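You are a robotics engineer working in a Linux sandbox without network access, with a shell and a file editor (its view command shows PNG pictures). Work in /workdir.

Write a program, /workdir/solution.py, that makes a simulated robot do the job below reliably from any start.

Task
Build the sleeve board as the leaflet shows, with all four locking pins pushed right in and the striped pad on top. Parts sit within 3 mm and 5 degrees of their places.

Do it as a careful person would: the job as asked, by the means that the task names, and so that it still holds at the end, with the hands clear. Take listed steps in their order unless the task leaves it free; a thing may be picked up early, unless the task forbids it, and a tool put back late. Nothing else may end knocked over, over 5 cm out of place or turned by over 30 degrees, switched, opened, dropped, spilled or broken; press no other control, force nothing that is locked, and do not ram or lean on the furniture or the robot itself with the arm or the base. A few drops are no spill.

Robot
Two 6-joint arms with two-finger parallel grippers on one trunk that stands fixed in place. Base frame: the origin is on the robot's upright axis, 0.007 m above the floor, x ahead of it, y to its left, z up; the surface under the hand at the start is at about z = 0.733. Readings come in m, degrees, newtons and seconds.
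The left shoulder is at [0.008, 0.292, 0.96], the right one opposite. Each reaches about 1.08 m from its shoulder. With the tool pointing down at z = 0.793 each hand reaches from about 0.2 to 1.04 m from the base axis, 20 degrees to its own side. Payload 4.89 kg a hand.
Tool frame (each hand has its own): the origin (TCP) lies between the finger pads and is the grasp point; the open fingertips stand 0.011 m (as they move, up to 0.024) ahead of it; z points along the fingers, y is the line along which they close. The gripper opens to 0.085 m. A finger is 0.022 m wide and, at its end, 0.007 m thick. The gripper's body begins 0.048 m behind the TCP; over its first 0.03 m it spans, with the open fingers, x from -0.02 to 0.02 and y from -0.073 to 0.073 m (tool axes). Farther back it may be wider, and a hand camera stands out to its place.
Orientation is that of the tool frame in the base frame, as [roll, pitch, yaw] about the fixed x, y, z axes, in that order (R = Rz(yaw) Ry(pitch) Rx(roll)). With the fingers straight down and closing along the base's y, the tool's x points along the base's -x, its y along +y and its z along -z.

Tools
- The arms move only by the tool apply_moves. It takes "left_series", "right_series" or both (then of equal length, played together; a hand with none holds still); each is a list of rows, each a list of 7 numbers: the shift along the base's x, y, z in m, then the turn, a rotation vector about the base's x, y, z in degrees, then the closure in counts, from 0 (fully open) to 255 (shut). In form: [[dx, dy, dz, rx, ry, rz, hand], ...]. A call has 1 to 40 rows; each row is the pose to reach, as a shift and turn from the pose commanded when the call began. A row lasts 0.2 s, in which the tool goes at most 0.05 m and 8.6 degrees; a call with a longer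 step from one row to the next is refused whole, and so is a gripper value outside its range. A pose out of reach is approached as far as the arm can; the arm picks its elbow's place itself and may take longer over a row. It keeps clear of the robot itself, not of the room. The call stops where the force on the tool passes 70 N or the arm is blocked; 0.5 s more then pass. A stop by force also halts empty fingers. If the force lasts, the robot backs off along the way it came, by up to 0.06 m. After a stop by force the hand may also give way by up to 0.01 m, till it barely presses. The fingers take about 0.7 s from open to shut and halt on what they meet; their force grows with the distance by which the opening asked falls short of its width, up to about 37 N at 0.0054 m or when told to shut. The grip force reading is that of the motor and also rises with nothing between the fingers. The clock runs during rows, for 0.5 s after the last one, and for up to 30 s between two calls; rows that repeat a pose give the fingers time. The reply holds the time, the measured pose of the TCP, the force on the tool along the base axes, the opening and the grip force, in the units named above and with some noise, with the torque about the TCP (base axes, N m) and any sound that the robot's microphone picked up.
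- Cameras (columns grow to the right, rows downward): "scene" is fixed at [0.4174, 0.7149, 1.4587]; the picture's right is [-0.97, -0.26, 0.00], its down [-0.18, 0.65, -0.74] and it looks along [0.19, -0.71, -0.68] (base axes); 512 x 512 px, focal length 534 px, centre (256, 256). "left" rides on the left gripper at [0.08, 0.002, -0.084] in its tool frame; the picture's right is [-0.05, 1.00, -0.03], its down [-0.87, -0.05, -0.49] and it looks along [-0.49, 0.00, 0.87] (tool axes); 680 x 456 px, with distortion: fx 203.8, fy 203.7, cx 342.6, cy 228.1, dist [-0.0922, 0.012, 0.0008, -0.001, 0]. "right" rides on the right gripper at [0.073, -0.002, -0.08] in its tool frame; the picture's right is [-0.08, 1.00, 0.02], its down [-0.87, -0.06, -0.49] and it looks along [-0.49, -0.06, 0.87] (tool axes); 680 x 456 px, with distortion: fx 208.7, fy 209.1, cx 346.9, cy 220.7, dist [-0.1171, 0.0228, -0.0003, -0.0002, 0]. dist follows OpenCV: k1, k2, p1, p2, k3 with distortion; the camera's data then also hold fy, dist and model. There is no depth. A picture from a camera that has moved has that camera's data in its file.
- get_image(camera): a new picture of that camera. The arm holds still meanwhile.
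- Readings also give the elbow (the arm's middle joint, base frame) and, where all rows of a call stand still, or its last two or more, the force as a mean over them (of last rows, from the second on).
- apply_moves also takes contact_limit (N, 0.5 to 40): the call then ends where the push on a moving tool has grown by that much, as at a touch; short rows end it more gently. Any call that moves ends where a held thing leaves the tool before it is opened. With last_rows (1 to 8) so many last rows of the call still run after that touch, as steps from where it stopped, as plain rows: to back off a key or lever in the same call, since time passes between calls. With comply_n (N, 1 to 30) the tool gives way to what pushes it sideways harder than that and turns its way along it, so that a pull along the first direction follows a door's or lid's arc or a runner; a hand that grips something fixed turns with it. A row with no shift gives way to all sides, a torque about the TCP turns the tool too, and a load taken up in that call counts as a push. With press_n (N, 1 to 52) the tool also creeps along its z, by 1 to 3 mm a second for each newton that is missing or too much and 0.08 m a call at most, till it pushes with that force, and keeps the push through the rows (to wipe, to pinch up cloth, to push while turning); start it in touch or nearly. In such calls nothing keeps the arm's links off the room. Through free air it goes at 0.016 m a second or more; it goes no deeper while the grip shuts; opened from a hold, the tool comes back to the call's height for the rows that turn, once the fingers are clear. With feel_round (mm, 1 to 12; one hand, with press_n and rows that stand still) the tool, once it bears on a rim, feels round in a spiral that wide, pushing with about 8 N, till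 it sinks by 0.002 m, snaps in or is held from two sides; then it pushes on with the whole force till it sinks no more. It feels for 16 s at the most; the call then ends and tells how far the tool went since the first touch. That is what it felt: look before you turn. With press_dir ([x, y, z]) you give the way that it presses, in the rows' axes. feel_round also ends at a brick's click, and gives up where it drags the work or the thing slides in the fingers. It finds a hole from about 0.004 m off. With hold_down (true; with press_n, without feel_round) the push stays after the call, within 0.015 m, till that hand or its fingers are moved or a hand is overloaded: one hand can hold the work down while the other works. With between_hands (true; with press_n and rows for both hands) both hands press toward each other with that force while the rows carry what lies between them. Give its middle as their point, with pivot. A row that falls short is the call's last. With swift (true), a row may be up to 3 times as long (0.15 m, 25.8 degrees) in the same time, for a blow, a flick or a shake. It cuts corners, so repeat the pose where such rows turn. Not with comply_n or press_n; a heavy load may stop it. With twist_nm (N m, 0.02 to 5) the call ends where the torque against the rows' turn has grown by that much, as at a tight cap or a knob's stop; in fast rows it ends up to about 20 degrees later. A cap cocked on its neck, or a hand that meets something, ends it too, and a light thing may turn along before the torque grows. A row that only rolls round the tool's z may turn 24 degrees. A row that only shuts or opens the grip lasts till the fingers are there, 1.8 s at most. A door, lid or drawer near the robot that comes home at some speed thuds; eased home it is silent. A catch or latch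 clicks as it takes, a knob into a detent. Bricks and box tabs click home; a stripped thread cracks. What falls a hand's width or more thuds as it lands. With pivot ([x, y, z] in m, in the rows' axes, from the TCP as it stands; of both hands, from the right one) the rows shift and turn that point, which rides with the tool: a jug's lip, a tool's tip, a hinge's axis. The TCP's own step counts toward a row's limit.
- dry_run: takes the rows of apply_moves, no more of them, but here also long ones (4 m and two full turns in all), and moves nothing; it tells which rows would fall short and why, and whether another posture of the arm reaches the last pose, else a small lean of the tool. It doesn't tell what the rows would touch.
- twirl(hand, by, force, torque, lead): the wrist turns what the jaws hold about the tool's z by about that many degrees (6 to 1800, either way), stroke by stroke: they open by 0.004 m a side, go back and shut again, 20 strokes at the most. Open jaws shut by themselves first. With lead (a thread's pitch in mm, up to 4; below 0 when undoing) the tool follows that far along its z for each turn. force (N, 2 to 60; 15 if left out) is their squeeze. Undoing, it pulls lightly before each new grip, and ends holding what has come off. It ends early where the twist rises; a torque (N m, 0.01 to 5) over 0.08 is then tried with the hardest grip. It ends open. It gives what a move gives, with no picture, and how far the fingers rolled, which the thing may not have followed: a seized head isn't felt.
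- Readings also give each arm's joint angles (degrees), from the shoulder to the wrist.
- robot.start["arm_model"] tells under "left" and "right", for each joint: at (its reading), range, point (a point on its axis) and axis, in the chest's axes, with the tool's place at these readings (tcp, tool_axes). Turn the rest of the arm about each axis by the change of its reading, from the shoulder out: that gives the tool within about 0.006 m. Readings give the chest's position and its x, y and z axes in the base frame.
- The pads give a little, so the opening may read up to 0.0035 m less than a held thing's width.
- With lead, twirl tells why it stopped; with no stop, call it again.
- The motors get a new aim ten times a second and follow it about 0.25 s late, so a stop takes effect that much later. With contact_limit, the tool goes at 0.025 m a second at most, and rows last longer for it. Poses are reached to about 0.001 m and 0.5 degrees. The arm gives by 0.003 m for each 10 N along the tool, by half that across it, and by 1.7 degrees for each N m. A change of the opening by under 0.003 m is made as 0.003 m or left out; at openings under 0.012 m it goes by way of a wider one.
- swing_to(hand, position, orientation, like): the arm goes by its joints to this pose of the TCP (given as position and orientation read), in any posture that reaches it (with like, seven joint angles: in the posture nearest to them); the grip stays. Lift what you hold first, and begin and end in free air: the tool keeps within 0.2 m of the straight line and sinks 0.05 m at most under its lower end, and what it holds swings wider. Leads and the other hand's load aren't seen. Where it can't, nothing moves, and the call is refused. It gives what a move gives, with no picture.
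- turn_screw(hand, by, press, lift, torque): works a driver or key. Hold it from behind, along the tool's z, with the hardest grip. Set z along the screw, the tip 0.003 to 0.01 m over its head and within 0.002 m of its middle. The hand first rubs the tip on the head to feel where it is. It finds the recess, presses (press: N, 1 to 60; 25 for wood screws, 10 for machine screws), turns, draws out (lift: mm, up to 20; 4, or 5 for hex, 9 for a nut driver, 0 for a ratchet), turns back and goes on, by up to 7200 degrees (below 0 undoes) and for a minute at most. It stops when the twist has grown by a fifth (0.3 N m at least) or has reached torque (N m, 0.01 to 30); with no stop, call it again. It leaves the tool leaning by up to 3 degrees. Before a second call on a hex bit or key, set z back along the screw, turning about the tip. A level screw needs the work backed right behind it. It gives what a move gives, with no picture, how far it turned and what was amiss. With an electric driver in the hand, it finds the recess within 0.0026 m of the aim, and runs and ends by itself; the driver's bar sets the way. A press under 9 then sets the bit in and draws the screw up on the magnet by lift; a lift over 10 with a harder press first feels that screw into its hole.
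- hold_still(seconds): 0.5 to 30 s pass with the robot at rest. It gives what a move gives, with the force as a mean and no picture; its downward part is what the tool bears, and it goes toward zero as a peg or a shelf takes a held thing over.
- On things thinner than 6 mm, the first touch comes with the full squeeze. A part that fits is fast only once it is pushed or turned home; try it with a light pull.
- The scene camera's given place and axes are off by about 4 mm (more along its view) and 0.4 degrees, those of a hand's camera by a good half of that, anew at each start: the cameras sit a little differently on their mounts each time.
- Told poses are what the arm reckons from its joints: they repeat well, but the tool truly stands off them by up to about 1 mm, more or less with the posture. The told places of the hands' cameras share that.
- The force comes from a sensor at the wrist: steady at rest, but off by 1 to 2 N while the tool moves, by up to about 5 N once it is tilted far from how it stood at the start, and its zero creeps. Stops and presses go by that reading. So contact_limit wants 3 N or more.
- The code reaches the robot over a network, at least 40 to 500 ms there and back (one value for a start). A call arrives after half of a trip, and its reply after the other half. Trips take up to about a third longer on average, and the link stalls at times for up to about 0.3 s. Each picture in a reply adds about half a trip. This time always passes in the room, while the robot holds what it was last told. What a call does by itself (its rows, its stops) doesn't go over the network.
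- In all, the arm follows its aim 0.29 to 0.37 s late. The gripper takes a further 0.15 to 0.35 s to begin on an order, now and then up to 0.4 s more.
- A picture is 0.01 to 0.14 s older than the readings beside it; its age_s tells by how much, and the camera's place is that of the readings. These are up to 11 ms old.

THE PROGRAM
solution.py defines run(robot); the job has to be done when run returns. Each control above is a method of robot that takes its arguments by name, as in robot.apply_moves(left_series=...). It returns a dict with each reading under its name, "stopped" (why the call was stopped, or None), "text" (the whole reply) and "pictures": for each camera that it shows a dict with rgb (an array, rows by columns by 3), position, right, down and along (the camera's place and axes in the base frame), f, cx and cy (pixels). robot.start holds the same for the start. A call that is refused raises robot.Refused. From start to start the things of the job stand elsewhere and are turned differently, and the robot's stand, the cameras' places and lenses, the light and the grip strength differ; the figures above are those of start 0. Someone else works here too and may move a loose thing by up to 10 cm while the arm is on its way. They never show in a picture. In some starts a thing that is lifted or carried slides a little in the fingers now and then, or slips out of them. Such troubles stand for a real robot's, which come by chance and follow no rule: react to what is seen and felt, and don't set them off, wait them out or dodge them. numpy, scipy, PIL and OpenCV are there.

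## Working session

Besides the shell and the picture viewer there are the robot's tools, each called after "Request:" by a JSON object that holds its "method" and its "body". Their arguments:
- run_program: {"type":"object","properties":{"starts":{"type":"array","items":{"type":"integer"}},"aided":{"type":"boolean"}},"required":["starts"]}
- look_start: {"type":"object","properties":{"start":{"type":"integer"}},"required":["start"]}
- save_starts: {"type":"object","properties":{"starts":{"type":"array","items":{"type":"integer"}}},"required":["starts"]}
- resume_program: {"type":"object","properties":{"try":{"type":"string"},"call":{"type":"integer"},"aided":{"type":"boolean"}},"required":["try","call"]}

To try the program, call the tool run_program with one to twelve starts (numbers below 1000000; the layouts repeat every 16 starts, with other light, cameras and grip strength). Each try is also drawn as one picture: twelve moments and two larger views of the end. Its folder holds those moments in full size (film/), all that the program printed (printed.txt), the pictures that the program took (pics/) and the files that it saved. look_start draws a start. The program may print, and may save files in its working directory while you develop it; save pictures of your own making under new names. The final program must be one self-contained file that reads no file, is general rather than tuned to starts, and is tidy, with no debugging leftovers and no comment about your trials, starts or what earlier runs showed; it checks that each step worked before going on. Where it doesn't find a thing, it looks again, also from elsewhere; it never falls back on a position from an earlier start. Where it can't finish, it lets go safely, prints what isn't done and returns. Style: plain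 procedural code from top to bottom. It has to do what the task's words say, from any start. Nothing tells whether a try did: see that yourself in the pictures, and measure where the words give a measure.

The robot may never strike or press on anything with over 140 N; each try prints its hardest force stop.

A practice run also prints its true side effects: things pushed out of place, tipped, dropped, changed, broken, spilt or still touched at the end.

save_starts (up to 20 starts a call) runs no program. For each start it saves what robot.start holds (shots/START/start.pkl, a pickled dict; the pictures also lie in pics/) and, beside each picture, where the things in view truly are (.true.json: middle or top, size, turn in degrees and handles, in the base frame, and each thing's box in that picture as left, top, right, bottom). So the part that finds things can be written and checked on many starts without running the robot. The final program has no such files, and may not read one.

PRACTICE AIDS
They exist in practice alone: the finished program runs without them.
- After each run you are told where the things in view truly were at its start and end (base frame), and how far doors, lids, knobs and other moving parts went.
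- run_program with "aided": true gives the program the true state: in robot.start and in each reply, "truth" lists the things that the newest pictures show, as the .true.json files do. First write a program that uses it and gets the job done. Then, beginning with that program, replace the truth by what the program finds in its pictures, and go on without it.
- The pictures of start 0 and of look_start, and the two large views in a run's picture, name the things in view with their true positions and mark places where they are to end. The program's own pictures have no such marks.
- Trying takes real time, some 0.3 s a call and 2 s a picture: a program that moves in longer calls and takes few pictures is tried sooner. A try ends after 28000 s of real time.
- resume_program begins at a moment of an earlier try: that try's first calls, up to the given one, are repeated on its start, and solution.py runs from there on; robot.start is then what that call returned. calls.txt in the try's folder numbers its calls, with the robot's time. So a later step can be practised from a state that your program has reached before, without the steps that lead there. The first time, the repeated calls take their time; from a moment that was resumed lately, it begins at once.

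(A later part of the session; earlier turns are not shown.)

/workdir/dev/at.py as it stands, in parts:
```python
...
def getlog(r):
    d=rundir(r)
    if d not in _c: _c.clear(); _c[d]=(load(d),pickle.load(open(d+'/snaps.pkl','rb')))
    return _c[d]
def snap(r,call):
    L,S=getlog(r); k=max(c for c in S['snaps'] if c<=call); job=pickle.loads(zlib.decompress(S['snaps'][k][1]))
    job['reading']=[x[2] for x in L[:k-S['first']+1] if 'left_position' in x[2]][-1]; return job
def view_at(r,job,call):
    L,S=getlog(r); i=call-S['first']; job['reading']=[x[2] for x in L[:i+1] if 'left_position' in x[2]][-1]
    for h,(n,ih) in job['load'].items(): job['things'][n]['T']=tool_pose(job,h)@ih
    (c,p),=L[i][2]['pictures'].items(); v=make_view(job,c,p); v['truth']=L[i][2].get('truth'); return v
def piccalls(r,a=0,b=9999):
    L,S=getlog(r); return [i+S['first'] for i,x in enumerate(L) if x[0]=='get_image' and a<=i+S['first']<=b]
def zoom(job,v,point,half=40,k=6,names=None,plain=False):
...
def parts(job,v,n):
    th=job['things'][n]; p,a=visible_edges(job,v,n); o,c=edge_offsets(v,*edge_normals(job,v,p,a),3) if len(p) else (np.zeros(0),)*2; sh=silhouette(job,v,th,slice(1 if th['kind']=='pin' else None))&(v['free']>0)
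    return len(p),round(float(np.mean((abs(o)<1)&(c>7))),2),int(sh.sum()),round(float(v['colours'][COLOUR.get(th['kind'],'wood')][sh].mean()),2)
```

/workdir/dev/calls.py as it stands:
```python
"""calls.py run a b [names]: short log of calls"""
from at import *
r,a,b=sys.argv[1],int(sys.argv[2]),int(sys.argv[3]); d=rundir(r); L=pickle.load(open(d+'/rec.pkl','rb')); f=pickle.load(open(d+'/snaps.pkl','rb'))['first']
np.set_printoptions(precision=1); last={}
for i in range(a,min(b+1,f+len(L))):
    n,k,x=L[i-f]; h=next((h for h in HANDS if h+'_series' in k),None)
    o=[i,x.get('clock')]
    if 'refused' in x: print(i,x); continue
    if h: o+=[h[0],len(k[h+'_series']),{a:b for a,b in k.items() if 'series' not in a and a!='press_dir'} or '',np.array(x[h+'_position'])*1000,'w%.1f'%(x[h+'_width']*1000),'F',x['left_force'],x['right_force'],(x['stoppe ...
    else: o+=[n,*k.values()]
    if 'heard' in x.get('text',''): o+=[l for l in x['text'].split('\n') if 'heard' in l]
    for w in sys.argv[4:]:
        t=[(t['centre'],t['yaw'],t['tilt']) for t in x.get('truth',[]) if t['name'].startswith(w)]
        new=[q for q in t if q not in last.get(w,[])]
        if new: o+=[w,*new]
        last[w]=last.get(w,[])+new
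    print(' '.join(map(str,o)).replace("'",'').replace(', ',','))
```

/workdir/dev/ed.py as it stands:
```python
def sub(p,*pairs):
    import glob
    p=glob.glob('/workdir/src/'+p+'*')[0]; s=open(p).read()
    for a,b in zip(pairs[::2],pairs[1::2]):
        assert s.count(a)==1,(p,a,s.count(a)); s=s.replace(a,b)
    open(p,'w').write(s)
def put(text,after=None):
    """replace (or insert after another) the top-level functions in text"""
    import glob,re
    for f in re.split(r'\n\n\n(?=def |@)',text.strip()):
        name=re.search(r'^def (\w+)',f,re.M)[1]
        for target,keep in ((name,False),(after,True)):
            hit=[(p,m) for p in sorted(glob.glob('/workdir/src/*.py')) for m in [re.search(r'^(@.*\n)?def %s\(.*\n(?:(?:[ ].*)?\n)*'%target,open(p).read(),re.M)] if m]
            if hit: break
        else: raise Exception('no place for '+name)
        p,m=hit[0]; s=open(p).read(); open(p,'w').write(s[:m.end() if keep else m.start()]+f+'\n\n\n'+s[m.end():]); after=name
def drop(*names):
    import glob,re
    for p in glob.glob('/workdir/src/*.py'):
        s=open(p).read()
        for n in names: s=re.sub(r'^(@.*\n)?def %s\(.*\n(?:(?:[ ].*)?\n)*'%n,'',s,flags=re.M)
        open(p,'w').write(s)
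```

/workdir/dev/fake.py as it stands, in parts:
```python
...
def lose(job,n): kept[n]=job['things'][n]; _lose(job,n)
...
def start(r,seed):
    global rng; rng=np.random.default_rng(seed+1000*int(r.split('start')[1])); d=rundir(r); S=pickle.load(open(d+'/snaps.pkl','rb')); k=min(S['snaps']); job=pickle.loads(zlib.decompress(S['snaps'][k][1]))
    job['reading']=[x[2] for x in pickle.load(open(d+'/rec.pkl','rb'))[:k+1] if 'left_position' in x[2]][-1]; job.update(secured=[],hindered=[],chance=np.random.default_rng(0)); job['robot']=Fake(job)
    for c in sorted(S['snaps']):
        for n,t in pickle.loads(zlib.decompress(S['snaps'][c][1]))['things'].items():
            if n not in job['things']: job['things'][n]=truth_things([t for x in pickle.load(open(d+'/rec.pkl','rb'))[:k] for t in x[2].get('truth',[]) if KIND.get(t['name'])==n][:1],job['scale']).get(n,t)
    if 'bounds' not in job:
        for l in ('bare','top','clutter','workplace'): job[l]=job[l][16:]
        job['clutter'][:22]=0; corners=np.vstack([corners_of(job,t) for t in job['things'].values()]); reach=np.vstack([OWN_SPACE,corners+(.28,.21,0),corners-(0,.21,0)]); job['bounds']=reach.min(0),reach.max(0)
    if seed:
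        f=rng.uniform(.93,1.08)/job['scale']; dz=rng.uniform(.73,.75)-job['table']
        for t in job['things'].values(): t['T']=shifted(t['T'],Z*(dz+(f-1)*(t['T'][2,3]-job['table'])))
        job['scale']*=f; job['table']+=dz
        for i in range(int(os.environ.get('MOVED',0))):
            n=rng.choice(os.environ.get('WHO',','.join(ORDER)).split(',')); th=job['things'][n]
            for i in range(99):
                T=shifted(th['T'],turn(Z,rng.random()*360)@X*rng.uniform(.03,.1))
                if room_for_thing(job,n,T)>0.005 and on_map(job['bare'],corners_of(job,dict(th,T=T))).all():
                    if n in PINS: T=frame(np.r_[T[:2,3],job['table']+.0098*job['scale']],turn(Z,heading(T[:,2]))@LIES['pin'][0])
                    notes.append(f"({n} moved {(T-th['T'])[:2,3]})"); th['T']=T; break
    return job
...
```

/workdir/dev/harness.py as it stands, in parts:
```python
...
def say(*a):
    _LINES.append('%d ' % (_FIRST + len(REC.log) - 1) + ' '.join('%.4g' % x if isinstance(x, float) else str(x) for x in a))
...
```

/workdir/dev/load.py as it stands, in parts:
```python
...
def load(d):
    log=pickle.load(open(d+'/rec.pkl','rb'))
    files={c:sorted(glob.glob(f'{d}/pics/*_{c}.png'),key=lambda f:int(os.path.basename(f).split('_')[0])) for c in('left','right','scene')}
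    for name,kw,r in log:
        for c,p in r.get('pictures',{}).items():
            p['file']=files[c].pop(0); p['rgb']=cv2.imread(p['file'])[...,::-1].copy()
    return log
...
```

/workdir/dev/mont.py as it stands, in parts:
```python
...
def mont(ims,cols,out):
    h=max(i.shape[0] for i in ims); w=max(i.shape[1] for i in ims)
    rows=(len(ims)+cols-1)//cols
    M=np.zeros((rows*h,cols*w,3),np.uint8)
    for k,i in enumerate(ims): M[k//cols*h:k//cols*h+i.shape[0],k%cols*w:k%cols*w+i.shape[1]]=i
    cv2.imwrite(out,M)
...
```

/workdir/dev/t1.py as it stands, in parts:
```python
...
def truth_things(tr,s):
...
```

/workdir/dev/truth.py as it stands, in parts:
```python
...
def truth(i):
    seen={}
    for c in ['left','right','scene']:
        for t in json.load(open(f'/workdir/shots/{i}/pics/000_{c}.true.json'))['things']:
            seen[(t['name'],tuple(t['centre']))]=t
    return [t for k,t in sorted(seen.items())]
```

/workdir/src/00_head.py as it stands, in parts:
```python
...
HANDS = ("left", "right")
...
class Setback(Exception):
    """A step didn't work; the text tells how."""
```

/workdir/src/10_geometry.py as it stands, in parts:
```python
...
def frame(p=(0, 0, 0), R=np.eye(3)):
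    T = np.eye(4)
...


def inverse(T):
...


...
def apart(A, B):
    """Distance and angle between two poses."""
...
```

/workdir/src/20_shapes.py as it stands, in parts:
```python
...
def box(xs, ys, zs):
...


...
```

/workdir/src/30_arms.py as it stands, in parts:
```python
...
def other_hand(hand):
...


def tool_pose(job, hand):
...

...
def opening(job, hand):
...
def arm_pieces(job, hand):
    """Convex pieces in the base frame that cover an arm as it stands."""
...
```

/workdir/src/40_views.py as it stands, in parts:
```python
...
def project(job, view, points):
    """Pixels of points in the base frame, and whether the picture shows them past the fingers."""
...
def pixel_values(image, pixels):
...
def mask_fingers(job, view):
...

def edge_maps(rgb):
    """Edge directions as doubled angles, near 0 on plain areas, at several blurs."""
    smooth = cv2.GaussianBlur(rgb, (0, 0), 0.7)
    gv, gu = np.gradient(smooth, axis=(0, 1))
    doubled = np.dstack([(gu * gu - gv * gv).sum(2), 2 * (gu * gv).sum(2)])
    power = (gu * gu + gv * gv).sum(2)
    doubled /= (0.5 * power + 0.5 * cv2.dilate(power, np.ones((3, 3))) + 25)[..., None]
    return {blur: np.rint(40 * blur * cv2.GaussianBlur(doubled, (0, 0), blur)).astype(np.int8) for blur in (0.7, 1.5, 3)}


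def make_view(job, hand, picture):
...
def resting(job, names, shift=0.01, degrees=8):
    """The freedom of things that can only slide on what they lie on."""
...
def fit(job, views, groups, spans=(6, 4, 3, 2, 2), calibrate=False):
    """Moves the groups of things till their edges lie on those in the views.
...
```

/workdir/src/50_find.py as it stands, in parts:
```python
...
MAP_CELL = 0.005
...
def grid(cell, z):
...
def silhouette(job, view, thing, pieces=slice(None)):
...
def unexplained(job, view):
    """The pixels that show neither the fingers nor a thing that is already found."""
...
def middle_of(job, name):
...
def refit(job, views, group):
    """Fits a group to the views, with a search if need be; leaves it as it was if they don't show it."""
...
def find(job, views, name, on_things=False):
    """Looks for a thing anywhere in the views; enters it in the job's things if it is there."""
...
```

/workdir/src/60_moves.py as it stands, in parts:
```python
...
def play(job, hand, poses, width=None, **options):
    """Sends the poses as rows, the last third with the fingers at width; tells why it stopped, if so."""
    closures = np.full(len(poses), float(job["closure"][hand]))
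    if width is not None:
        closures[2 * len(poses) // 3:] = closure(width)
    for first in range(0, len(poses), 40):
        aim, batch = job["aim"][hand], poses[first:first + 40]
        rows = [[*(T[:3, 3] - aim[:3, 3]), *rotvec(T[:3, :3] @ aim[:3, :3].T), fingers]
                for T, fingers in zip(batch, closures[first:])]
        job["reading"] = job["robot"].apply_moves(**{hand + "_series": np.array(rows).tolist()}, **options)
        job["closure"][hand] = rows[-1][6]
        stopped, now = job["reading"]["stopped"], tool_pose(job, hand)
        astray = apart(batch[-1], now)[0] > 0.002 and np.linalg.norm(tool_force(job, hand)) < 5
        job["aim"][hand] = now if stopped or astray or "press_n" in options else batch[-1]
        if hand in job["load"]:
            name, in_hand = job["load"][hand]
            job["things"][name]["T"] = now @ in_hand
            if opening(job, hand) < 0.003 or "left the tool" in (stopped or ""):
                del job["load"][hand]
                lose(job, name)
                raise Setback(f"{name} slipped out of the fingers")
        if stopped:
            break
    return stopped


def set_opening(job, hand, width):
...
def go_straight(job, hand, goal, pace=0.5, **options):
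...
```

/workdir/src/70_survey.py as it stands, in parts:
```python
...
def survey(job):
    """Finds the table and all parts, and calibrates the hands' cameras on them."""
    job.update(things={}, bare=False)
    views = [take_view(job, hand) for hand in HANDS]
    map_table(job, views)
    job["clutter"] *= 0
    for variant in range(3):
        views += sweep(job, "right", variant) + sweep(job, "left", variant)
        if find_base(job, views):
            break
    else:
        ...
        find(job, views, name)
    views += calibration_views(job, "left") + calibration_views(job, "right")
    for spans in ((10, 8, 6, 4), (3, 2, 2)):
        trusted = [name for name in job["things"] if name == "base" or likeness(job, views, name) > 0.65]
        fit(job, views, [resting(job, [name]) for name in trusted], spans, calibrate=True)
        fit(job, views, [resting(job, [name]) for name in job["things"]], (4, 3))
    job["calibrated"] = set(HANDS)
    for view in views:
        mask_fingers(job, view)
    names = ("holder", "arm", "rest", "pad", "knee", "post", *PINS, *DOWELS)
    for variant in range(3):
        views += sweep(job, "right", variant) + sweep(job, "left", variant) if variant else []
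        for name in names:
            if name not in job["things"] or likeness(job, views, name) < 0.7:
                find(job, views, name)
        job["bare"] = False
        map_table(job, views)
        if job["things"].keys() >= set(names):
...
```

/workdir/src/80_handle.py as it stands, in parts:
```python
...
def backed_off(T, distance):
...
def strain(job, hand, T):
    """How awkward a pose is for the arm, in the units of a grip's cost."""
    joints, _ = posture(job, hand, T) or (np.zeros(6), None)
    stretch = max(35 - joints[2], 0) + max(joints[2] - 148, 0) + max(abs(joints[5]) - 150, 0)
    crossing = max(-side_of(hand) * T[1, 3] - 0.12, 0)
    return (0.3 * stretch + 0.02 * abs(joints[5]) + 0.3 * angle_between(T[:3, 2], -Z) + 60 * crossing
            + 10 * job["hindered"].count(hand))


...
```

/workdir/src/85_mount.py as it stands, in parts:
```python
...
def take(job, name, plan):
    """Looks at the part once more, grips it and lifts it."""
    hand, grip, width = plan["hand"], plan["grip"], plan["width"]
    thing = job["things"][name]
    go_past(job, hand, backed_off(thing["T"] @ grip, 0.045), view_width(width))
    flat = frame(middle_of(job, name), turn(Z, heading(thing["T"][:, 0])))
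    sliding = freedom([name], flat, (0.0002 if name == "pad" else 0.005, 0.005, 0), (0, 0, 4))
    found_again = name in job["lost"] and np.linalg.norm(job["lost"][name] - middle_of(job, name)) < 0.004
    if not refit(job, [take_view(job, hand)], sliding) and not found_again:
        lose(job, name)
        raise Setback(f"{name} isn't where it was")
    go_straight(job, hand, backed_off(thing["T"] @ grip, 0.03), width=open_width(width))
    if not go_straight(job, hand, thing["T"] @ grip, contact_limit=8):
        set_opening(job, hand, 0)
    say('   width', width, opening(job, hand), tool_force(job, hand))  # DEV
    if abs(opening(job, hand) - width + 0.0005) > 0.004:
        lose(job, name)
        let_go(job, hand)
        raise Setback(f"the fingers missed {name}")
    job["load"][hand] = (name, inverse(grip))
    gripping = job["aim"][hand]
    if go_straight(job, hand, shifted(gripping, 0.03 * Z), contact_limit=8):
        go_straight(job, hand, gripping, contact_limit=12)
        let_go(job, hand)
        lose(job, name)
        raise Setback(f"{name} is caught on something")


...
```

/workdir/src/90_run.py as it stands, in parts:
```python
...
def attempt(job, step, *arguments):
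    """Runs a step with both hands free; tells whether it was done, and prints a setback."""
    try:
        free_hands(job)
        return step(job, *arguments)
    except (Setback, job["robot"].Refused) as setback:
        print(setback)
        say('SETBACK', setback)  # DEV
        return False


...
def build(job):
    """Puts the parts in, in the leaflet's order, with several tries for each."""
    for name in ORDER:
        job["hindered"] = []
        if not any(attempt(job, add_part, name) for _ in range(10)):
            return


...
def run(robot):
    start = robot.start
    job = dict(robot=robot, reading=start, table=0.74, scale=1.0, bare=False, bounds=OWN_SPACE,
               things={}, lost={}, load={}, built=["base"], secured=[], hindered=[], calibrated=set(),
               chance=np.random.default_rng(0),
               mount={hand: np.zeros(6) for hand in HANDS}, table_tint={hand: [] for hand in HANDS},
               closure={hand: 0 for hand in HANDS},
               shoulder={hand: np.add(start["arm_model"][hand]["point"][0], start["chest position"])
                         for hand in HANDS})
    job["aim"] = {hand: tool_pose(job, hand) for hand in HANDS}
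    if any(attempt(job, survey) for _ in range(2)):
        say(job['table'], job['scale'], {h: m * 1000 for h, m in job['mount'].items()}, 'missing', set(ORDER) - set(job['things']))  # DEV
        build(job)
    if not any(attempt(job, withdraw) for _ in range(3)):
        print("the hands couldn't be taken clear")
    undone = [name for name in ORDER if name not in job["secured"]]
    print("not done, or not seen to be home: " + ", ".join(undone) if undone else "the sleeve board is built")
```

```bash
cd /workdir && ls shots | tr '\n' ' '; cat dev/t1.py dev/truth.py dev/load.py dev/replay.py | cut -c1-260; ls shots/3000 shots/3000/pics
```

```text
0 1 10 100 1000 1001 101 11 12 13 14 15 16 17 18 19 2 20 24 25 27 3 3000 3001 3002 3003 3004 3005 3006 3007 3008 3009 3010 3011 3012 3013 3014 3015 3016 3017 3018 3019 3020 3021 3022 3023 3024 3025 3026 3027 3028 3029 3030 3031 3032 3033 3034 3035 3036 3037 3038 3039 32 33 36 4 40 41 5 5003 6 7 77777 8 9 999999 import sys; sys.path.insert(0,'/workdir/dev')
from load import *; from mont import mont
exec(source())
np.set_printoptions(precision=2,suppress=True,linewidth=200)
KIND={'base board':'base','arm board':'arm','striped pad':'pad','straight post':'post','knee post':'knee','locking pin':'pin','dowel':'dowel','post holder':'holder','pin rest':'rest'}
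def truth_things(tr,s):
    out={}
    for t in tr:
        k=KIND.get(t['name'])
        if not k: continue
        T=frame(t['centre'],turn(Z,t['yaw']))
        if k in('base','arm','pad','holder','rest'): T[2,3]-=t['size'][2]/2
        if k=='knee': T=T@frame(R=turn(X,90) if t['tilt']>60 else turn(Y,t['tilt']))@frame([-.036*s,0,0])
        if k=='pin': T=T@frame(R=turn(X,-90))@frame([0,0,-.04*s])
        n=k if k not in('pin','dowel') else k+str(sum(a.startswith(k) for a in out))
        out[n]=dict(kind=k,T=T)
    return out
def setup(d):
    L=load(d); job=dict(mount={h:np.zeros(6) for h in HANDS},calibrated=set(),things={},table=.74,scale=1.,table_tint={h:[] for h in HANDS}); views=[]; tr={}
    job['shoulder']={h:np.array(L[0][2]['arm_model'][h]['point'][0])+L[0][2]['chest position'] for h in HANDS}
    for n,k,r in L:
        if 'left_position' in r: job['reading']=r
        for t in r.get('truth',[]):
            if not any(a==t['name'] and np.linalg.norm(np.array(b)-t['centre'])<.01 for a,b in tr): tr[(t['name'],tuple(t['centre']))]=t
        for c,p in r.get('pictures',{}).items():
            if c!='scene': views.append(make_view(job,c,p))
    return job,views,list(tr.values())
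def overlay(job,v,names=None,k=2):
    im=cv2.resize(v['lens']['rgb'][...,::-1],None,fx=k,fy=k,interpolation=cv2.INTER_CUBIC)
    cs,_=cv2.findContours(cv2.resize(v['free'],None,fx=k,fy=k),cv2.RETR_LIST,cv2.CHAIN_APPROX_NONE); cv2.drawContours(im,cs,-1,(255,128,0),1)
    for n in names or job['things']:
        p,a=visible_edges(job,v,n)
        if len(p):
            px,nr=edge_normals(job,v,p,a); o,c=edge_offsets(v,px,nr,3)
            for q,b,cc in zip(px,o,c): im[int((q[1]+.5)*k),int((q[0]+.5)*k)]=(0,255,0) if abs(b)<1 and cc>7 else (255,0,255)
    return im[::-1,::-1].copy()
if __name__=='__main__':
  for s in (0,2,3,4,5,7,8,9):
    job,views,tr=setup(f'runs/006_start{s}')
    b=[t for t in tr if t['name']=='base board'][0]; job['scale']=s0=b['size'][0]/.38; job['table']=z0=b['foot_top_z'][0]
    job['things']=truth_things(tr,s0)
    fit(job,views,[resting(job,[n],1e-5,.01) for n in job['things']],(6,4,3,2,2),True)
    print(s,'ds',round(job['scale']/s0-1,4),'dz',round((job['table']-z0)*1000,1),job['mount']['left'][:3]*1000,job['mount']['right'][:3]*1000,*[f'{n}:{edge_support(job,views,n):.2f}' for n in job['things'] if n[-1] not in '123'])
    for h in HANDS:
        out=[]
        for n in ('base','arm','post','dowel0','pin0','holder','rest','pad','table'):
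            vals=[]
            for v in views:
                if v['hand']!=h: continue
                th=job['things'].get('base' if n=='table' else n)
                if th is None: continue
                T=inverse(camera_pose(job,v))@th['T']; m=outline_mask(v,[place(T,p*s0) for p in SHAPES[th['kind']]['pieces'][:1]])
                m=cv2.dilate(m,np.ones((21,21)))-m if n=='table' else cv2.erode(m,np.ones((3,3)))
                m=(m>0)&(v['free']>0); g=(v['redness']<-.15)&(v['blueness']<0)&(v['free']>0)
                vals.append(np.c_[v['redness'][m],v['blueness'][m],v['brightness'][m]-np.median(v['brightness'][g])])
            if vals: out.append(n[:4]+'%d,%d,%d'%tuple(np.nan_to_num(np.median(np.vstack(vals),0))*100))
        print('   ',*out)
  job['calibrated']=set(HANDS)
  for v in views: mask_fingers(job,v)
  mont([overlay(job,views[i])[:600] for i in (5,10)],1,'v/a.png')
import json
def truth(i):
    seen={}
    for c in ['left','right','scene']:
        for t in json.load(open(f'/workdir/shots/{i}/pics/000_{c}.true.json'))['things']:
            seen[(t['name'],tuple(t['centre']))]=t
    return [t for k,t in sorted(seen.items())]
import pickle, glob, cv2, numpy as np, os
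def load(d):
    log=pickle.load(open(d+'/rec.pkl','rb'))
    files={c:sorted(glob.glob(f'{d}/pics/*_{c}.png'),key=lambda f:int(os.path.basename(f).split('_')[0])) for c in('left','right','scene')}
    for name,kw,r in log:
        for c,p in r.get('pictures',{}).items():
            p['file']=files[c].pop(0); p['rgb']=cv2.imread(p['file'])[...,::-1].copy()
    return log
def source():
    return ''.join(open(f).read() for f in sorted(glob.glob('/workdir/src/*.py')))
"""usage: replay(dir, stop_call) -> (namespace, job); runs the run's own solution.py against its recorded replies"""
import sys; sys.path.insert(0,'/workdir/dev')
from load import *; from mont import mont
import io, contextlib
class Stop(BaseException): pass
class Refused(Exception): pass
class Fake:
    Refused=Refused
    def __init__(s,log,stop): s.log=log; s.start=log[0][2]; s.i=0; s.stop=stop
    def __getattr__(s,name):
        def call(**kw):
            s.i+=1
            if s.i>=min(len(s.log),s.stop): raise Stop()
            n,k,r=s.log[s.i]
            if n!=name: print('DIVERGED at',s.i,file=sys.stderr); raise Stop()
            if 'refused' in r: raise Refused(r['refused'])
            return r
        return call
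def calls(d,a=0,b=9999):
    L=pickle.load(open(d+'/rec.pkl','rb'))
    for i,(n,k,r) in enumerate(L):
        if a<=i<=b:
            hs=[h for h in('left','right') if h+'_series' in k]
            print(i,n[:5],k.get('camera',''),r.get('clock',''),*[f"{h[0]} n{len(k[h+'_series'])} {r.get(h+'_position')} F{r.get(h+'_force')} w{r.get(h+'_width')}" for h in hs],{a:b for a,b in k.items() if 'series' not in a and a!='camera'} or '',(r.get('stoppe
def pics(d,idx,crop=(130,370,180,500),k=1.5,cols=3):
    L=load(d); ims=[]
    for i in idx:
        for c,p in L[i][2]['pictures'].items():
            im=p['rgb'][::-1,::-1,::-1][crop[0]:crop[1],crop[2]:crop[3]] if c!='scene' else p['rgb'][...,::-1]
            im=cv2.resize(im,None,fx=k,fy=k,interpolation=cv2.INTER_CUBIC); cv2.putText(im,f'{i} {c}',(5,15),0,0.5,(0,255,255),1); ims.append(im)
    mont(ims,min(cols,len(ims)),'/workdir/v/a.png')
if __name__=='__main__':
    d=sorted(glob.glob('/workdir/runs/'+sys.argv[2]))[-1]
    if sys.argv[1]=='calls': calls(d,*map(int,sys.argv[3:]))
    else: pics(d,[int(a) for a in sys.argv[3:]])
shots/3000:
pics
start.pkl

shots/3000/pics:
000_left.json
000_left.png
000_left.true.json
000_right.json
000_right.png
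000_right.true.json
000_scene.json
000_scene.png
000_scene.true.json
```

```bash
cd /workdir/dev && export OPENBLAS_NUM_THREADS=1; cat > tints.py <<'E'
"""colour samples per class from saved starts -> /tmp/tints.pkl"""
from t1 import *
from truth import truth
out=[]
for i in sorted(map(int,os.listdir('/workdir/shots'))):
    r=pickle.load(open(f'/workdir/shots/{i}/start.pkl','rb')); tr=truth(i); b=[t for t in tr if t['name']=='base board'][0]; s=b['size'][0]/.38
    job=dict(mount={h:np.zeros(6) for h in HANDS},calibrated=set(),things=truth_things(tr,s),table=b['foot_top_z'][0],scale=s,table_tint={h:[] for h in HANDS},reading=r)
    job['shoulder']={h:np.array(r['arm_model'][h]['point'][0])+r['chest position'] for h in HANDS}
    for h in HANDS:
        v=make_view(job,h,r['pictures'][h]); j=copy.deepcopy({k:x for k,x in job.items() if k!='reading'})
        rgb=v['lens']['rgb'].astype(np.float32); logs=np.log(cv2.GaussianBlur(rgb,(0,0),.8)+2); tint=np.dstack([logs[...,[0,2]]-logs[...,[1]],logs[...,1]])
        fing=cv2.erode(mask_fingers(job,v),np.ones((45,45),np.uint8))>0; d=dict(start=i,hand=h,fingers=tint[fing],table=tint[v['colours']['table']&(v['free']>0)][::7],t=job['table_tint'][h])
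        for n,th in j['things'].items():
            fit(j,[v],[resting(j,[n],.003,1)],(4,3))
        sil={n:silhouette(j,v,th) for n,th in j['things'].items()}
        for n,th in j['things'].items():
            m=silhouette(j,v,th,slice(1)).astype(np.uint8); k=th['kind']; m=(cv2.erode(m,np.ones((3,3) if k in('pin','dowel') else (7,7)))>0)&(v['free']>0)
            for o in sil:
                if o!=n and (k,o)!=('pin','rest'): m&=~sil[o]
            if m.sum()>8: d[k]=np.vstack([d.get(k,np.zeros((0,3))),tint[m]])
        out.append(d)
pickle.dump(out,open('/tmp/tints.pkl','wb'))
E
python3 tints.py; python3 - <<'E'
import pickle,numpy as np,cv2
D=pickle.load(open('/tmp/tints.pkl','rb'))
col=dict(table=(0,160,0),fingers=(0,0,0),base=(0,200,255),arm=(0,140,220),post=(0,70,160),knee=(60,70,160),holder=(90,90,120),rest=(120,120,60),dowel=(0,230,200),pin=(0,0,255),white=(200,120,200),blue=(255,0,0),pad=(255,170,0))
ims=[]
for ref in (None,'table','fingers','base'):
    im=np.full((520,600,3),255,np.uint8); P=lambda r,b:(int(250+r*230),int(260-b*230))
    for g in np.arange(-1,1.6,.25): cv2.line(im,P(g,-2),P(g,2),(225,)*3 if g else (120,)*3); cv2.line(im,P(-2,g),P(2,g),(225,)*3 if g else (120,)*3)
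    for d in D:
        if 'pad' in d and 'white' not in d: p=d['pad']; d['white']=p[p[:,2]>np.percentile(p[:,2],75)]; d['blue']=p[p[:,2]<np.percentile(p[:,2],20)]
        if ref and ref not in d: continue
        o=np.median(d[ref],0) if ref else 0
        for k,c in col.items():
            if k in d and len(d[k]): m=np.median(d[k],0)-o; cv2.circle(im,P(*m[:2]),2,c,-1)
    cv2.putText(im,str(ref),(5,15),0,.5,(0,0,0)); ims.append(im)
for i,(k,c) in enumerate(col.items()): cv2.putText(ims[0],k,(520,15+14*i),0,.45,c)
cv2.imwrite('/workdir/v/a.png',np.vstack([np.hstack(ims[:2]),np.hstack(ims[2:])]))
print(len(D),sum(not d['t'] for d in D))
E
```

```text
152 0
```

View /workdir/v/a.png

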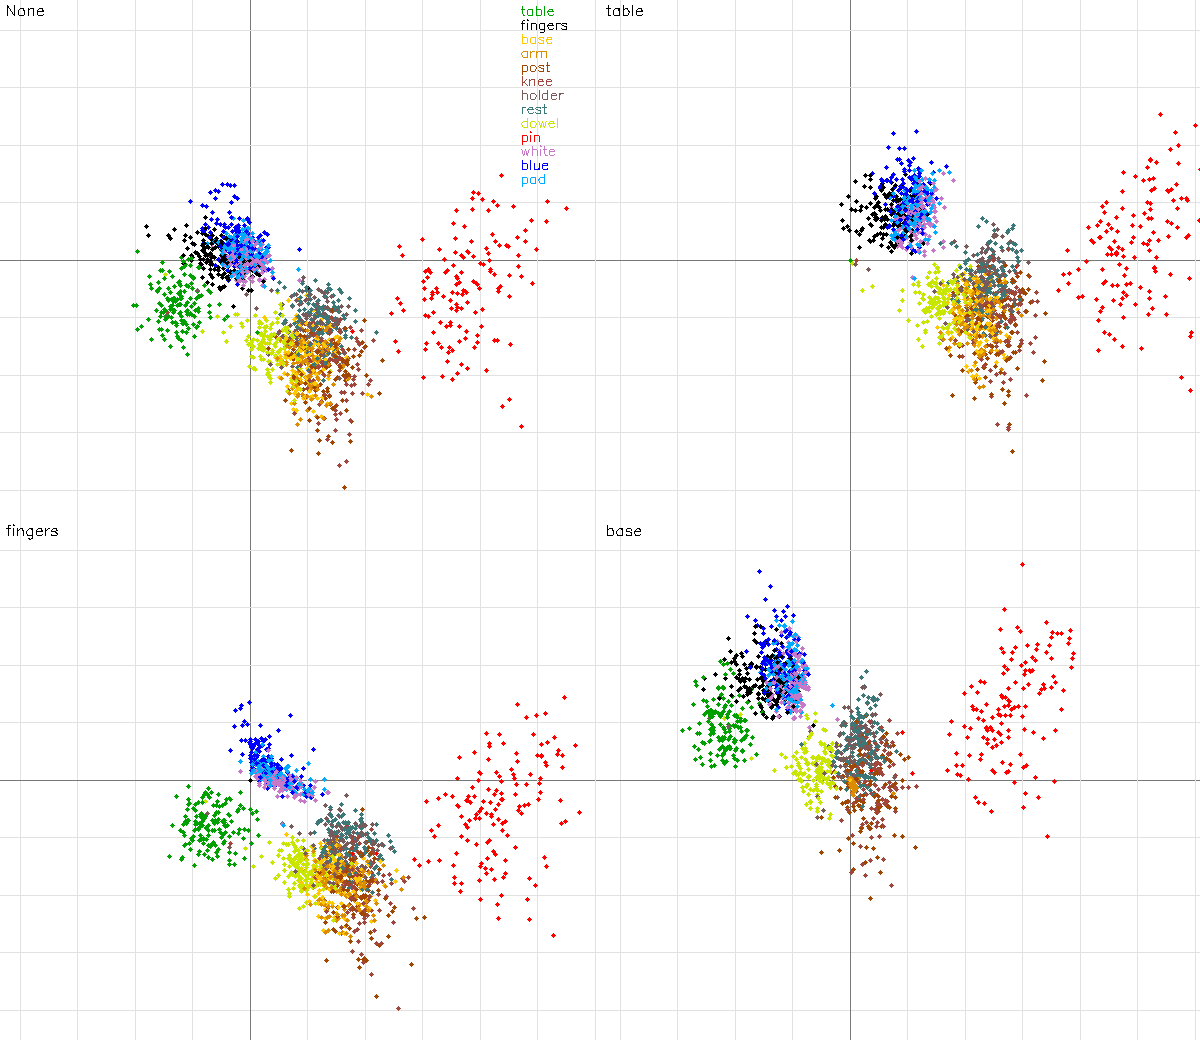

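```bash
cd /workdir/dev && export OPENBLAS_NUM_THREADS=1; cat > tints2.py <<'E'
from at import *
out=[]
for f in sorted(glob.glob('/workdir/runs/0[12]*/snaps.pkl')):
    r=f.split('/')[-2]
    if r<'018': continue
    L,S=getlog(r)
    if S['first'] or not S['snaps']: continue
    k0=min(S['snaps']); j=snap(r,k0); vs=[view_at(r,j,c) for c in piccalls(r,0,min(k0,45))]
    for h in HANDS:
        d=dict(start=r,hand=h,t=j['table_tint'][h])
        for v in vs:
            if v['hand']!=h: continue
            rgb=v['lens']['rgb'].astype(np.float32); logs=np.log(cv2.GaussianBlur(rgb,(0,0),.8)+2); tint=np.dstack([logs[...,[0,2]]-logs[...,[1]],logs[...,1]])
            sil={n:silhouette(j,v,th) for n,th in j['things'].items()}
            cells=grid(MAP_CELL,j['table']); bare=ndimage.binary_erosion(j['bare'][-len(cells):]&j['workplace'][-len(cells):],iterations=4); px,sh=project(j,v,cells[bare]); sh&=pixel_values(cv2.erode(unexplained(j,v).astype(np.uint8),np.ones((5,5)))>0,px)
            d['table']=np.vstack([d.get('table',np.zeros((0,3))),pixel_values(tint,px[sh])[::3]])
            for n,th in j['things'].items():
                m=silhouette(j,v,th,slice(1)).astype(np.uint8); k=th['kind']; m=(cv2.erode(m,np.ones((3,3) if k in('pin','dowel') else (5,5)))>0)&(v['free']>0)
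                for o in sil:
                    if o!=n and (k,o)!=('pin','rest'): m&=~sil[o]
                if m.sum()>8: d[k]=np.vstack([d.get(k,np.zeros((0,3))),tint[m][::1 if k in('pin','dowel') else 5]])
        out.append(d)
pickle.dump(out,open('/tmp/tints2.pkl','wb'))
E
python3 tints2.py; cat > rules.py <<'E'
import pickle,numpy as np
D=[d for d in pickle.load(open('/tmp/tints.pkl','rb')) if 'base' in d]; D2=pickle.load(open('/tmp/tints2.pkl','rb'))
K='table base arm post knee holder rest dowel pin pad'.split()
def ev(label,rule,pos):
  for DD in (D,D2):
    R={k:[] for k in K}
    for d in DD:
        t=np.median(d['t'],0); w=np.median(d['base'],0)[:2]
        for k in K:
            if k in d and len(d[k])>40: x=d[k][:,:2]; R[k].append(rule(*(x-t).T,*(x-w).T,*(w-t)).mean())
    print('%-8s'%label,' '.join('%s%s %s'%('+' if k in pos else '-',k,'/'.join('%d'%(100*v) for v in np.percentile(R[k],(2,10) if k in pos else (98,90)))) for k in K if k in pos or np.percentile(R[k],98)>.015))
W='base arm post knee holder rest dowel'
if __name__=='__main__':
  ev('red0',lambda r,b,R,B,wr,wb:(r>.75)&(r+b>.45),'pin')
  ev('red1',lambda r,b,R,B,wr,wb:(R+.3*B>.36),'pin')
  ev('red2',lambda r,b,R,B,wr,wb:(R+.5*B>.36)&(R>.25),'pin')
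  ev('str0',lambda r,b,R,B,wr,wb:(r+b>.17)&(r-b<.25),'pad')
  ev('str1',lambda r,b,R,B,wr,wb:(r+b>.17)&(B-R>.38),'pad')
  ev('str2',lambda r,b,R,B,wr,wb:(r+b>.17)&(r-b<.42*(wr-wb)),'pad')
  ev('wood0',lambda r,b,R,B,wr,wb:(r>.17)&(r-b>.2)&(r<.9),W)
  ev('wood1',lambda r,b,R,B,wr,wb:(r>.3*wr)&(r-b>.33*(wr-wb))&(R+.3*B<.4),W)
  ev('tab0',lambda r,b,R,B,wr,wb:(r<.12)&(r>-.35)&(abs(b)<.15)&(r+b<.2),'table')
E
python3 rules.py
```

```text
red0     -arm 1/0 -post 78/19 -knee 89/24 -holder 8/2 -rest 15/7 +pin 69/86
red0     -base 3/0 -arm 9/0 -post 69/19 -knee 93/53 -holder 31/1 -rest 7/4 +pin 78/85
red1     -holder 1/0 -rest 3/2 +pin 63/81
red1     -rest 2/1 +pin 75/83
red2     -holder 1/0 -rest 3/2 +pin 63/82
red2     -rest 2/1 +pin 76/82
str0     -table 7/4 -holder 13/0 -rest 16/7 -dowel 2/0 -pin 5/1 +pad 90/98
str0     -table 7/0 -rest 3/2 -dowel 5/0 -pin 2/1 +pad 80/90
str1     -table 7/4 -base 1/0 -post 9/0 -knee 8/0 -holder 32/3 -rest 36/19 -dowel 21/6 -pin 9/3 +pad 96/100
str1     -table 7/0 -post 8/0 -knee 3/0 -holder 12/6 -rest 26/8 -dowel 26/7 -pin 6/3 +pad 98/98
str2     -table 7/4 -post 3/0 -knee 3/0 -holder 17/2 -rest 19/13 -dowel 6/1 -pin 6/2 +pad 94/100
str2     -table 7/0 -knee 1/0 -holder 1/0 -rest 6/4 -dowel 5/1 -pin 5/2 +pad 98/98
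wood0    +base 97/98 +arm 97/98 +post 96/99 +knee 95/99 +holder 85/98 +rest 86/92 +dowel 48/81 -pin 38/18 -pad 41/16
wood0    +base 98/98 +arm 95/97 +post 95/99 +knee 89/98 +holder 97/98 +rest 95/97 +dowel 88/92 -pin 28/18 -pad 39/30
wood1    +base 96/98 +arm 98/99 +post 95/100 +knee 94/100 +holder 80/98 +rest 81/89 +dowel 49/83 -pin 40/18 -pad 19/0
wood1    +base 97/98 +arm 96/97 +post 98/99 +knee 99/99 +holder 96/98 +rest 94/96 +dowel 90/92 -pin 27/17 -pad 4/2
tab0     +table 100/100 -rest 3/0 -dowel 39/7 -pad 3/0
tab0     +table 92/97 -arm 2/1 -holder 2/0 -dowel 4/1 -pad 1/0
```

```bash
cd /workdir/dev && export OPENBLAS_NUM_THREADS=1; python3 - <<'E'
from ed import *
put('''
def known_tint(job, view, what, samples, guess):
    """The tint that the table or the wood has for this camera, from its first views of it."""
    known = job["tints"].setdefault((view["hand"], what), [])
    if len(samples) > 100 and len(known) < 12:
        known.append(np.median(samples, 0))
    return np.median(known or [guess], 0)


def colour_classes(job, view, rgb, fingers):
    """Masks of table, wood, pin heads and stripes, told apart by the tints of table and base board."""
    logs = np.log(cv2.GaussianBlur(rgb, (0, 0), 0.8) + 2)
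    tint = logs[..., [0, 2]] - logs[..., [1]]
    grey = np.median(tint[fingers], 0)
    spots = box(np.arange(0.3, 0.9, 0.01), np.arange(-0.55, 0.55, 0.01), (job["table"],))
    pixels, shown = project(job, view, spots)
    samples = pixel_values(tint, pixels[shown])
    red, blue = (samples - grey).T
    green = known_tint(job, view, "table", samples[(red < 0.05) & (red + blue < -0.08)], grey - 0.2)
    on_base = "base" in job["things"] and silhouette(job, view, job["things"]["base"])
    brown = known_tint(job, view, "wood", tint[on_base & (view["free"] > 0)], green + (0.52, -0.2)) - green
    red, blue = (tint - green).transpose(2, 0, 1)
    warmth = (red - blue) / (brown[0] - brown[1])
    redder = red - brown[0] + 0.3 * (blue - brown[1])
    return dict(table=(red < 0.12) & (red > -0.35) & (abs(blue) < 0.15) & (red + blue < 0.2),
                wood=(red > 0.3 * brown[0]) & (warmth > 0.31) & (redder < 0.4),
                stripes=cv2.blur(np.float32((red + blue > 0.17) & (warmth < 0.41)), (3, 3)) > 0.5,
                red=redder > 0.35)
''',after='mask_fingers')
put('''
def interpret(job, view):
    """Adds the masks and edge maps to a view."""
    rgb = view["lens"]["rgb"].astype(np.float32)
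    fingers = cv2.erode(mask_fingers(job, view), np.ones((45, 45), np.uint8)) > 0
    colours = colour_classes(job, view, rgb, fingers)
    red, stripes = (cv2.GaussianBlur(np.float32(colours[name]), (0, 0), 0.8) for name in ("red", "stripes"))
    view.update(colours=colours, light=np.dstack([rgb ** 2, 150 ** 2 * red]).astype(np.uint16),
                edges=edge_maps(np.dstack([rgb, 150 * red])), pad_edges=edge_maps(np.dstack([50 * stripes] * 2)))
    return view


def make_view(job, hand, picture):
    u, _, vt = np.linalg.svd(np.array([picture["right"], picture["down"], picture["along"]]).T)
    return interpret(job, dict(hand=hand, lens=picture, told=frame(picture["position"], u @ vt), error=np.zeros(6),
                               tool=tool_pose(job, hand), width=opening(job, hand),
                               other_arm=arm_pieces(job, other_hand(hand))))
''',after='edge_maps')
sub('70','        mask_fingers(job, view)\n','        interpret(job, view)\n','job.update(things={}, bare=False)','job.update(things={}, tints={}, bare=False)')
sub('90',' table_tint={hand: [] for hand in HANDS},','','chance=np.random.default_rng(0),','chance=np.random.default_rng(0), setbacks=0,',
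'''        job["hindered"] = []
''','''        job.update(hindered=[], setbacks=0)
''','''        print(setback)
        say(''','''        print(setback)
        job["setbacks"] += 1
        say(''')
sub('80','''    """How awkward a pose is for the arm, in the units of a grip's cost."""''','''    """How awkward a pose is for the arm, as a cost; blurred after setbacks so that tries differ."""''',
'''+ 10 * job["hindered"].count(hand))''','''+ 25 * abs(T[2, 1]) + 10 * job["hindered"].count(hand) + 5 * job["setbacks"] * job["chance"].random())''')
sub('85','''    if not go_straight(job, hand, thing["T"] @ grip, contact_limit=8):
        set_opening(job, hand, 0)
''','''    if go_straight(job, hand, thing["T"] @ grip, contact_limit=8):
        go_straight(job, hand, backed_off(job["aim"][hand], 0.001))
    if apart(job["aim"][hand], thing["T"] @ grip)[0] < 0.004:
        set_opening(job, hand, 0)
''','''    job["load"][hand] = (name, inverse(grip))
    gripping = job["aim"][hand]
''','''    gripping = job["aim"][hand]
    job["load"][hand] = (name, inverse(gripping) @ thing["T"])
''','''    lose(job, name)
    raise Setback(f"no hand can take {name}")''','''    lose(job, name)
    job["hindered"] = []
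    raise Setback(f"no hand can take {name}")''')
E
python3 - <<'E'
s=open('/workdir/dev/at.py').read()
s=s.replace("if 'left_position' in x[2]][-1]; return job\n","""if 'left_position' in x[2]][-1]
    job.setdefault('chance',np.random.default_rng(0)); job.setdefault('setbacks',0)
    if 'tints' not in job:
        j0=pickle.loads(zlib.decompress(S['snaps'][min(S['snaps'])][1])); j0['tints']=job['tints']={}
        for c in piccalls(r)[:24]: view_at(r,j0,c)
    return job
""",1)
open('/workdir/dev/at.py','w').write(s)
E
sed -i 's/hindered=\[\],chance/hindered=[],setbacks=0,chance/' fake.py
cd ..; dev/tr 024_start2006 | grep -v "mount .* ->" | sed -n '/mount pin 3/,$p' | head -50| cut -c1-130; dev/tr 024_start1003 | sed -n 1,8p
```

```text
148 >> mount pin 3
148 plan right [ 1. -0. 0.3]
150 refit pin 3 1 [(1.0)] [-0. 0.7 0.3] [0.8 0. 0. ]
153 width 0.01491 0.0144 [0.7 0.4 0.1]
159 refit pin 3 2 [(0.51), (0.5)] [-0.2 0. -0. ] [ 0. 0.8 -0. ]
159 refit pin 3 2 [(0.49), (0.45)] [-0.2 0.1 -0. ] [ 0. 0.8 -0.8]
159 SETBACK pin 3 doesn't lie in the fingers as it should
163 >> mount pin 3
170 ERR pin 3 [ 0. 0.8 -10.5] -91 76
170 plan left [1. 0. 0.2]
170 ERR pin 3 [ 0. 0.8 -10.5] -91 76
172 refit pin 3 1 [(1.0)] [-0.2 0.3 1.8] [ 1. -0. 0.1]
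175 width 0.01491 0.0144 [0.5 1. 0.4]
180 refit pin 3 2 [(0.81), (0.87)] [-0.5 0.4 -5.4] [ -0.2 -16.7 0.6]
180 refit arm 2 [(0.93)] [-0. -0.2 0. ] [0. 0. 0.2]
180 ERR pin 3 [-4. 0.2 0.5] -90 70
180 SETBACK pin 3 has slid too far in the fingers
184 >> mount pin 3
191 ERR pin 3 [ -0.3 -0.3 -10.5] -92 76
191 plan left [1. 0. 0.2]
191 ERR pin 3 [ -0.3 -0.3 -10.5] -92 76
193 refit pin 3 1 [(0.99)] [-0.2 0.1 1.6] [0.4 0. 0. ]
196 width 0.01491 0.0144 [ 0.8 -0.2 0.7]
201 refit pin 3 2 [(0.76), (0.8)] [-0. 0.3 -4.1] [ -0. -17.9 0.7]
201 refit arm 2 [(0.93)] [-0. 0. 0.] [ 0. -0. 0.]
201 ERR pin 3 [-2.9 0.5 0.7] -91 71
201 SETBACK pin 3 has slid too far in the fingers
205 >> mount pin 3
212 ERR pin 3 [ 0.5 0.3 -9.5] -92 77
212 plan left [1. 0. 0.2]
212 ERR pin 3 [ 0.5 0.3 -9.5] -92 77
214 refit pin 3 1 [(1.0)] [-0.1 0.3 1.3] [ 1.5 -0. 0.1]
217 width 0.01491 0.0144 [0.8 0.4 0.7]
222 refit pin 3 2 [(0.8), (0.75)] [-0.1 -0.1 -0.5] [ 0.3 -2.5 -0. ]
222 refit arm 2 [(0.93)] [-0.1 -0.1 0. ] [ 0. -0. 0.]
222 ERR pin 3 [ 1.9 -0.7 -9. ] -91 71
226 bear right [-7.4 0.3 51.3] -1.382 45
226 at [ 0.1 -60.7 0.8] F [-0.9 0.9 0. ] ['press_n', 'press_dir', 'hold_down'] 
227 at [ 0.4 -31.9 0.2] F [-0.6 -4. -0.2] ['contact_limit'] CONTACT
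228 at [ 0.6 -30. -1.2] F [ 0. -5.6 -2.5] ['contact_limit'] CONTACT
229 at [ 0.4 -28.6 -2.2] F [-0.5 -7.2 -2.9] ['contact_limit'] CONTACT
237 brace right [ 0. -0.7 -0.3] [-69.6 -17.4 -69.6 -12. 4.2 12.5]
237 at [ 0.2 -25.3 0. ] F [-0.3 0.8 -0.1] [] 
238 at [1.3 7.5 4.9] F [ 1.2 -28.5 15.3] ['contact_limit'] 
242 at [1.1 3. 5.2] F [-0.1 -7. -0.3] [] 
245 >> secure pin 3
247 refit arm 2 [(0.89)] [-0.4 -0.8 0. ] [ 0. -0. 0.]
247 out pin 3 [ 0. 0.5 1. 46.3]
247 ERR pin 3 [14.5 -0.6 97.8] -95 89
253 refit arm 2 [(0.94)] [ 0.2 0.2 -0. ] [-0. -0. -0.]
41 0.7434 0.9996 {'left': ([-2.8, -0.8, 0.1, 0.2, 3. , 3.9]), 'right': ([ 0.5, 1.4, -3.4, -2. , -1.4, -0.4])} missing set()
41 >> mount post
41 plan left [-0. 0. -1.]
43 refit post 1 [(0.39), (0.45)] [-0.6 -0.5 -0. ] [ 0. -0. -5.9]
43 SETBACK post isn't where it was
43 >> mount post
50 plan left [ 0. -0. -1.]
52 refit post 1 [(0.4), (0.32)] [ 1.2 -0.1 -0. ] [ 0. -0. -0.7]
```

```bash
cd /workdir/dev && export OPENBLAS_NUM_THREADS=1; rm ../v/a.png; python3 calls.py 024_start2006 159 164 | cut -c1-150; python3 - <<'E'
from at import *
r='024_start2006'; job=snap(r,163); ims=[]; print(piccalls(r,155,172))
vs=[view_at(r,job,c) for c in piccalls(r,164,170)]
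t=[t for t in vs[0]['truth'] if t['name']=='locking pin' and t['tilt']<85][0]; print(t)
ims+=[zoom(job,v,t['centre'],66,3,plain=True) for v in vs]
vs=[view_at(r,job,c) for c in piccalls(r,155,159)]
for v in vs:
    t=max((t for t in vs[1]['truth']+vs[0]['truth'] if t['name']=='locking pin'),key=lambda t:t['centre'][2]); ims+=[zoom(job,v,t['centre'],66,3,plain=True)]
mont(ims,3,'/workdir/v/a.png')
E
cat lineup.py
```

```text
159 None get_image right
160 454.2 r 40 {contact_limit: 4} [539.2 109.2 780.9] w14.4 F [0.4,0.8,-0.6] [0.9,0.6,-0.6] 
161 456.5 r 40 {contact_limit: 4} [539.4 109.6 771.9] w14.4 F [0.5,1.0,-0.8] [0.5,0.9,0.6] stopped in row 8 (righ
162 458.1 r 1  [539.1 108.7 772. ] w28.9 F [0.5,1.1,-0.6] [0.5,0.4,-0.1] 
163 459.9 r 4  [526.7 110.3 814.7] w44.8 F [0.5,1.0,-1.0] [1.5,0.1,-0.9] 
164 463.9 r 15  [ 359.  -420.  1032.6] w44.8 F [0.7,1.1,-0.7] [1.6,-0.2,-1.1] 
[158, 159, 166, 168, 170, 172]
{'name': 'locking pin', 'centre': [0.579, 0.105, 0.749], 'size': [0.015, 0.015, 0.075], 'yaw': -91.0, 'tilt': 76, 'foot_top_z': [0.731, 0.767]}
"""helper: job with the part in the hand, as planned, at a later call"""
from at import *
t1._check=lambda *a:None
def held(r,call,name):
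    job=snap(r,call); p=plan_mount(job,name,ways_in(job,name)); job['load'][p['hand']]=(name,inverse(p['grip'])); return job,p
if __name__=='__main__':
    r,c,n=sys.argv[1],int(sys.argv[2]),sys.argv[3]; job,p=held(r,c,n); vs=[view_at(r,job,i) for i in piccalls(r,0,c)[-2:]]
    mont([zoom(job,v,middle_of(job,n),*map(int,sys.argv[4:6]),plain=pl) for v in vs for pl in (1,0)],4,'/workdir/v/a.png'); print([likeness(job,[v],n) for v in vs])
```

View /workdir/v/a.png

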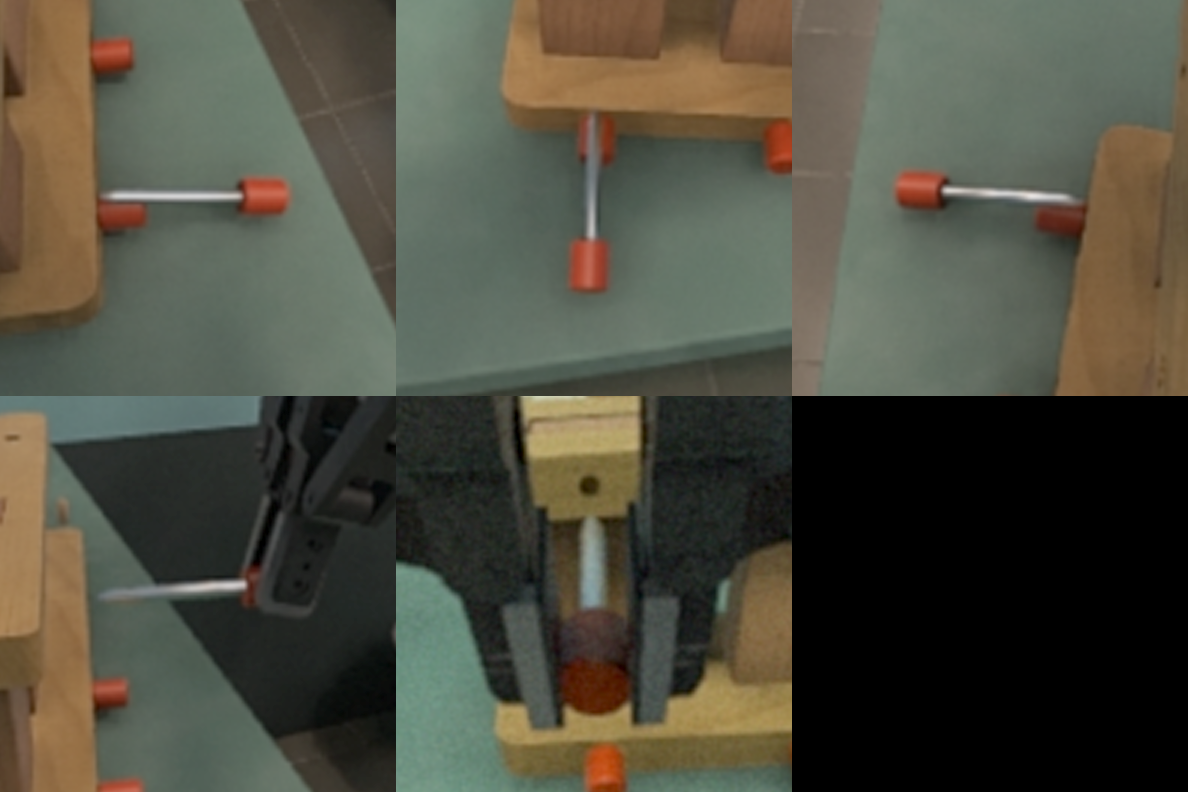

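```bash
cd /workdir/dev && export OPENBLAS_NUM_THREADS=1; rm ../v/a.png; python3 - <<'E'
from lineup import *
for r,c,n in (('024_start26',82,'post'),('024_start1003',43,'post')):
    job=snap(r,c-1); v=view_at(r,job,c); refit(job,[v],resting(job,[n],.005,4))
r='024_start26'; job=snap(r,80); vs=[view_at(r,job,c) for c in piccalls(r,0,42)]; print('pad',find(job,vs,'pad'))
r='024_start2006'; job=snap(r,205); vs=[view_at(r,job,c) for c in piccalls(r,205,212)]; print(find(job,vs,'pin 3'),[parts(job,v,'pin 3') for v in vs])
v=view_at(r,job,214); job['reading']=getlog(r)[0][217][2]; job['load']['left']=('pin 3',inverse(tool_pose(job,'left'))@job['things']['pin 3']['T'])
vs=[view_at(r,job,c) for c in piccalls(r,218,222)]; print([parts(job,v,'pin 3') for v in vs])
mont([zoom(job,v,middle_of(job,'pin 3'),66,4) for v in vs],2,'/workdir/v/a.png')
E
```

```text
   refit post 1 [np.float64(0.8), np.float64(0.77)] [ 0.04 -0.37 -0.  ] [ 0.    0.   -0.22]
   refit post 1 [np.float64(0.76), np.float64(0.78)] [-0.71 -0.95 -0.  ] [ 0.   -0.   -4.26]
pad True
True [(82, 0.46, 224, 0.72), (77, 0.62, 259, 0.79), (73, 0.51, 235, 0.7)]
[(51, 0.35, 11, 0.0), (57, 0.23, 751, 0.92)]
```

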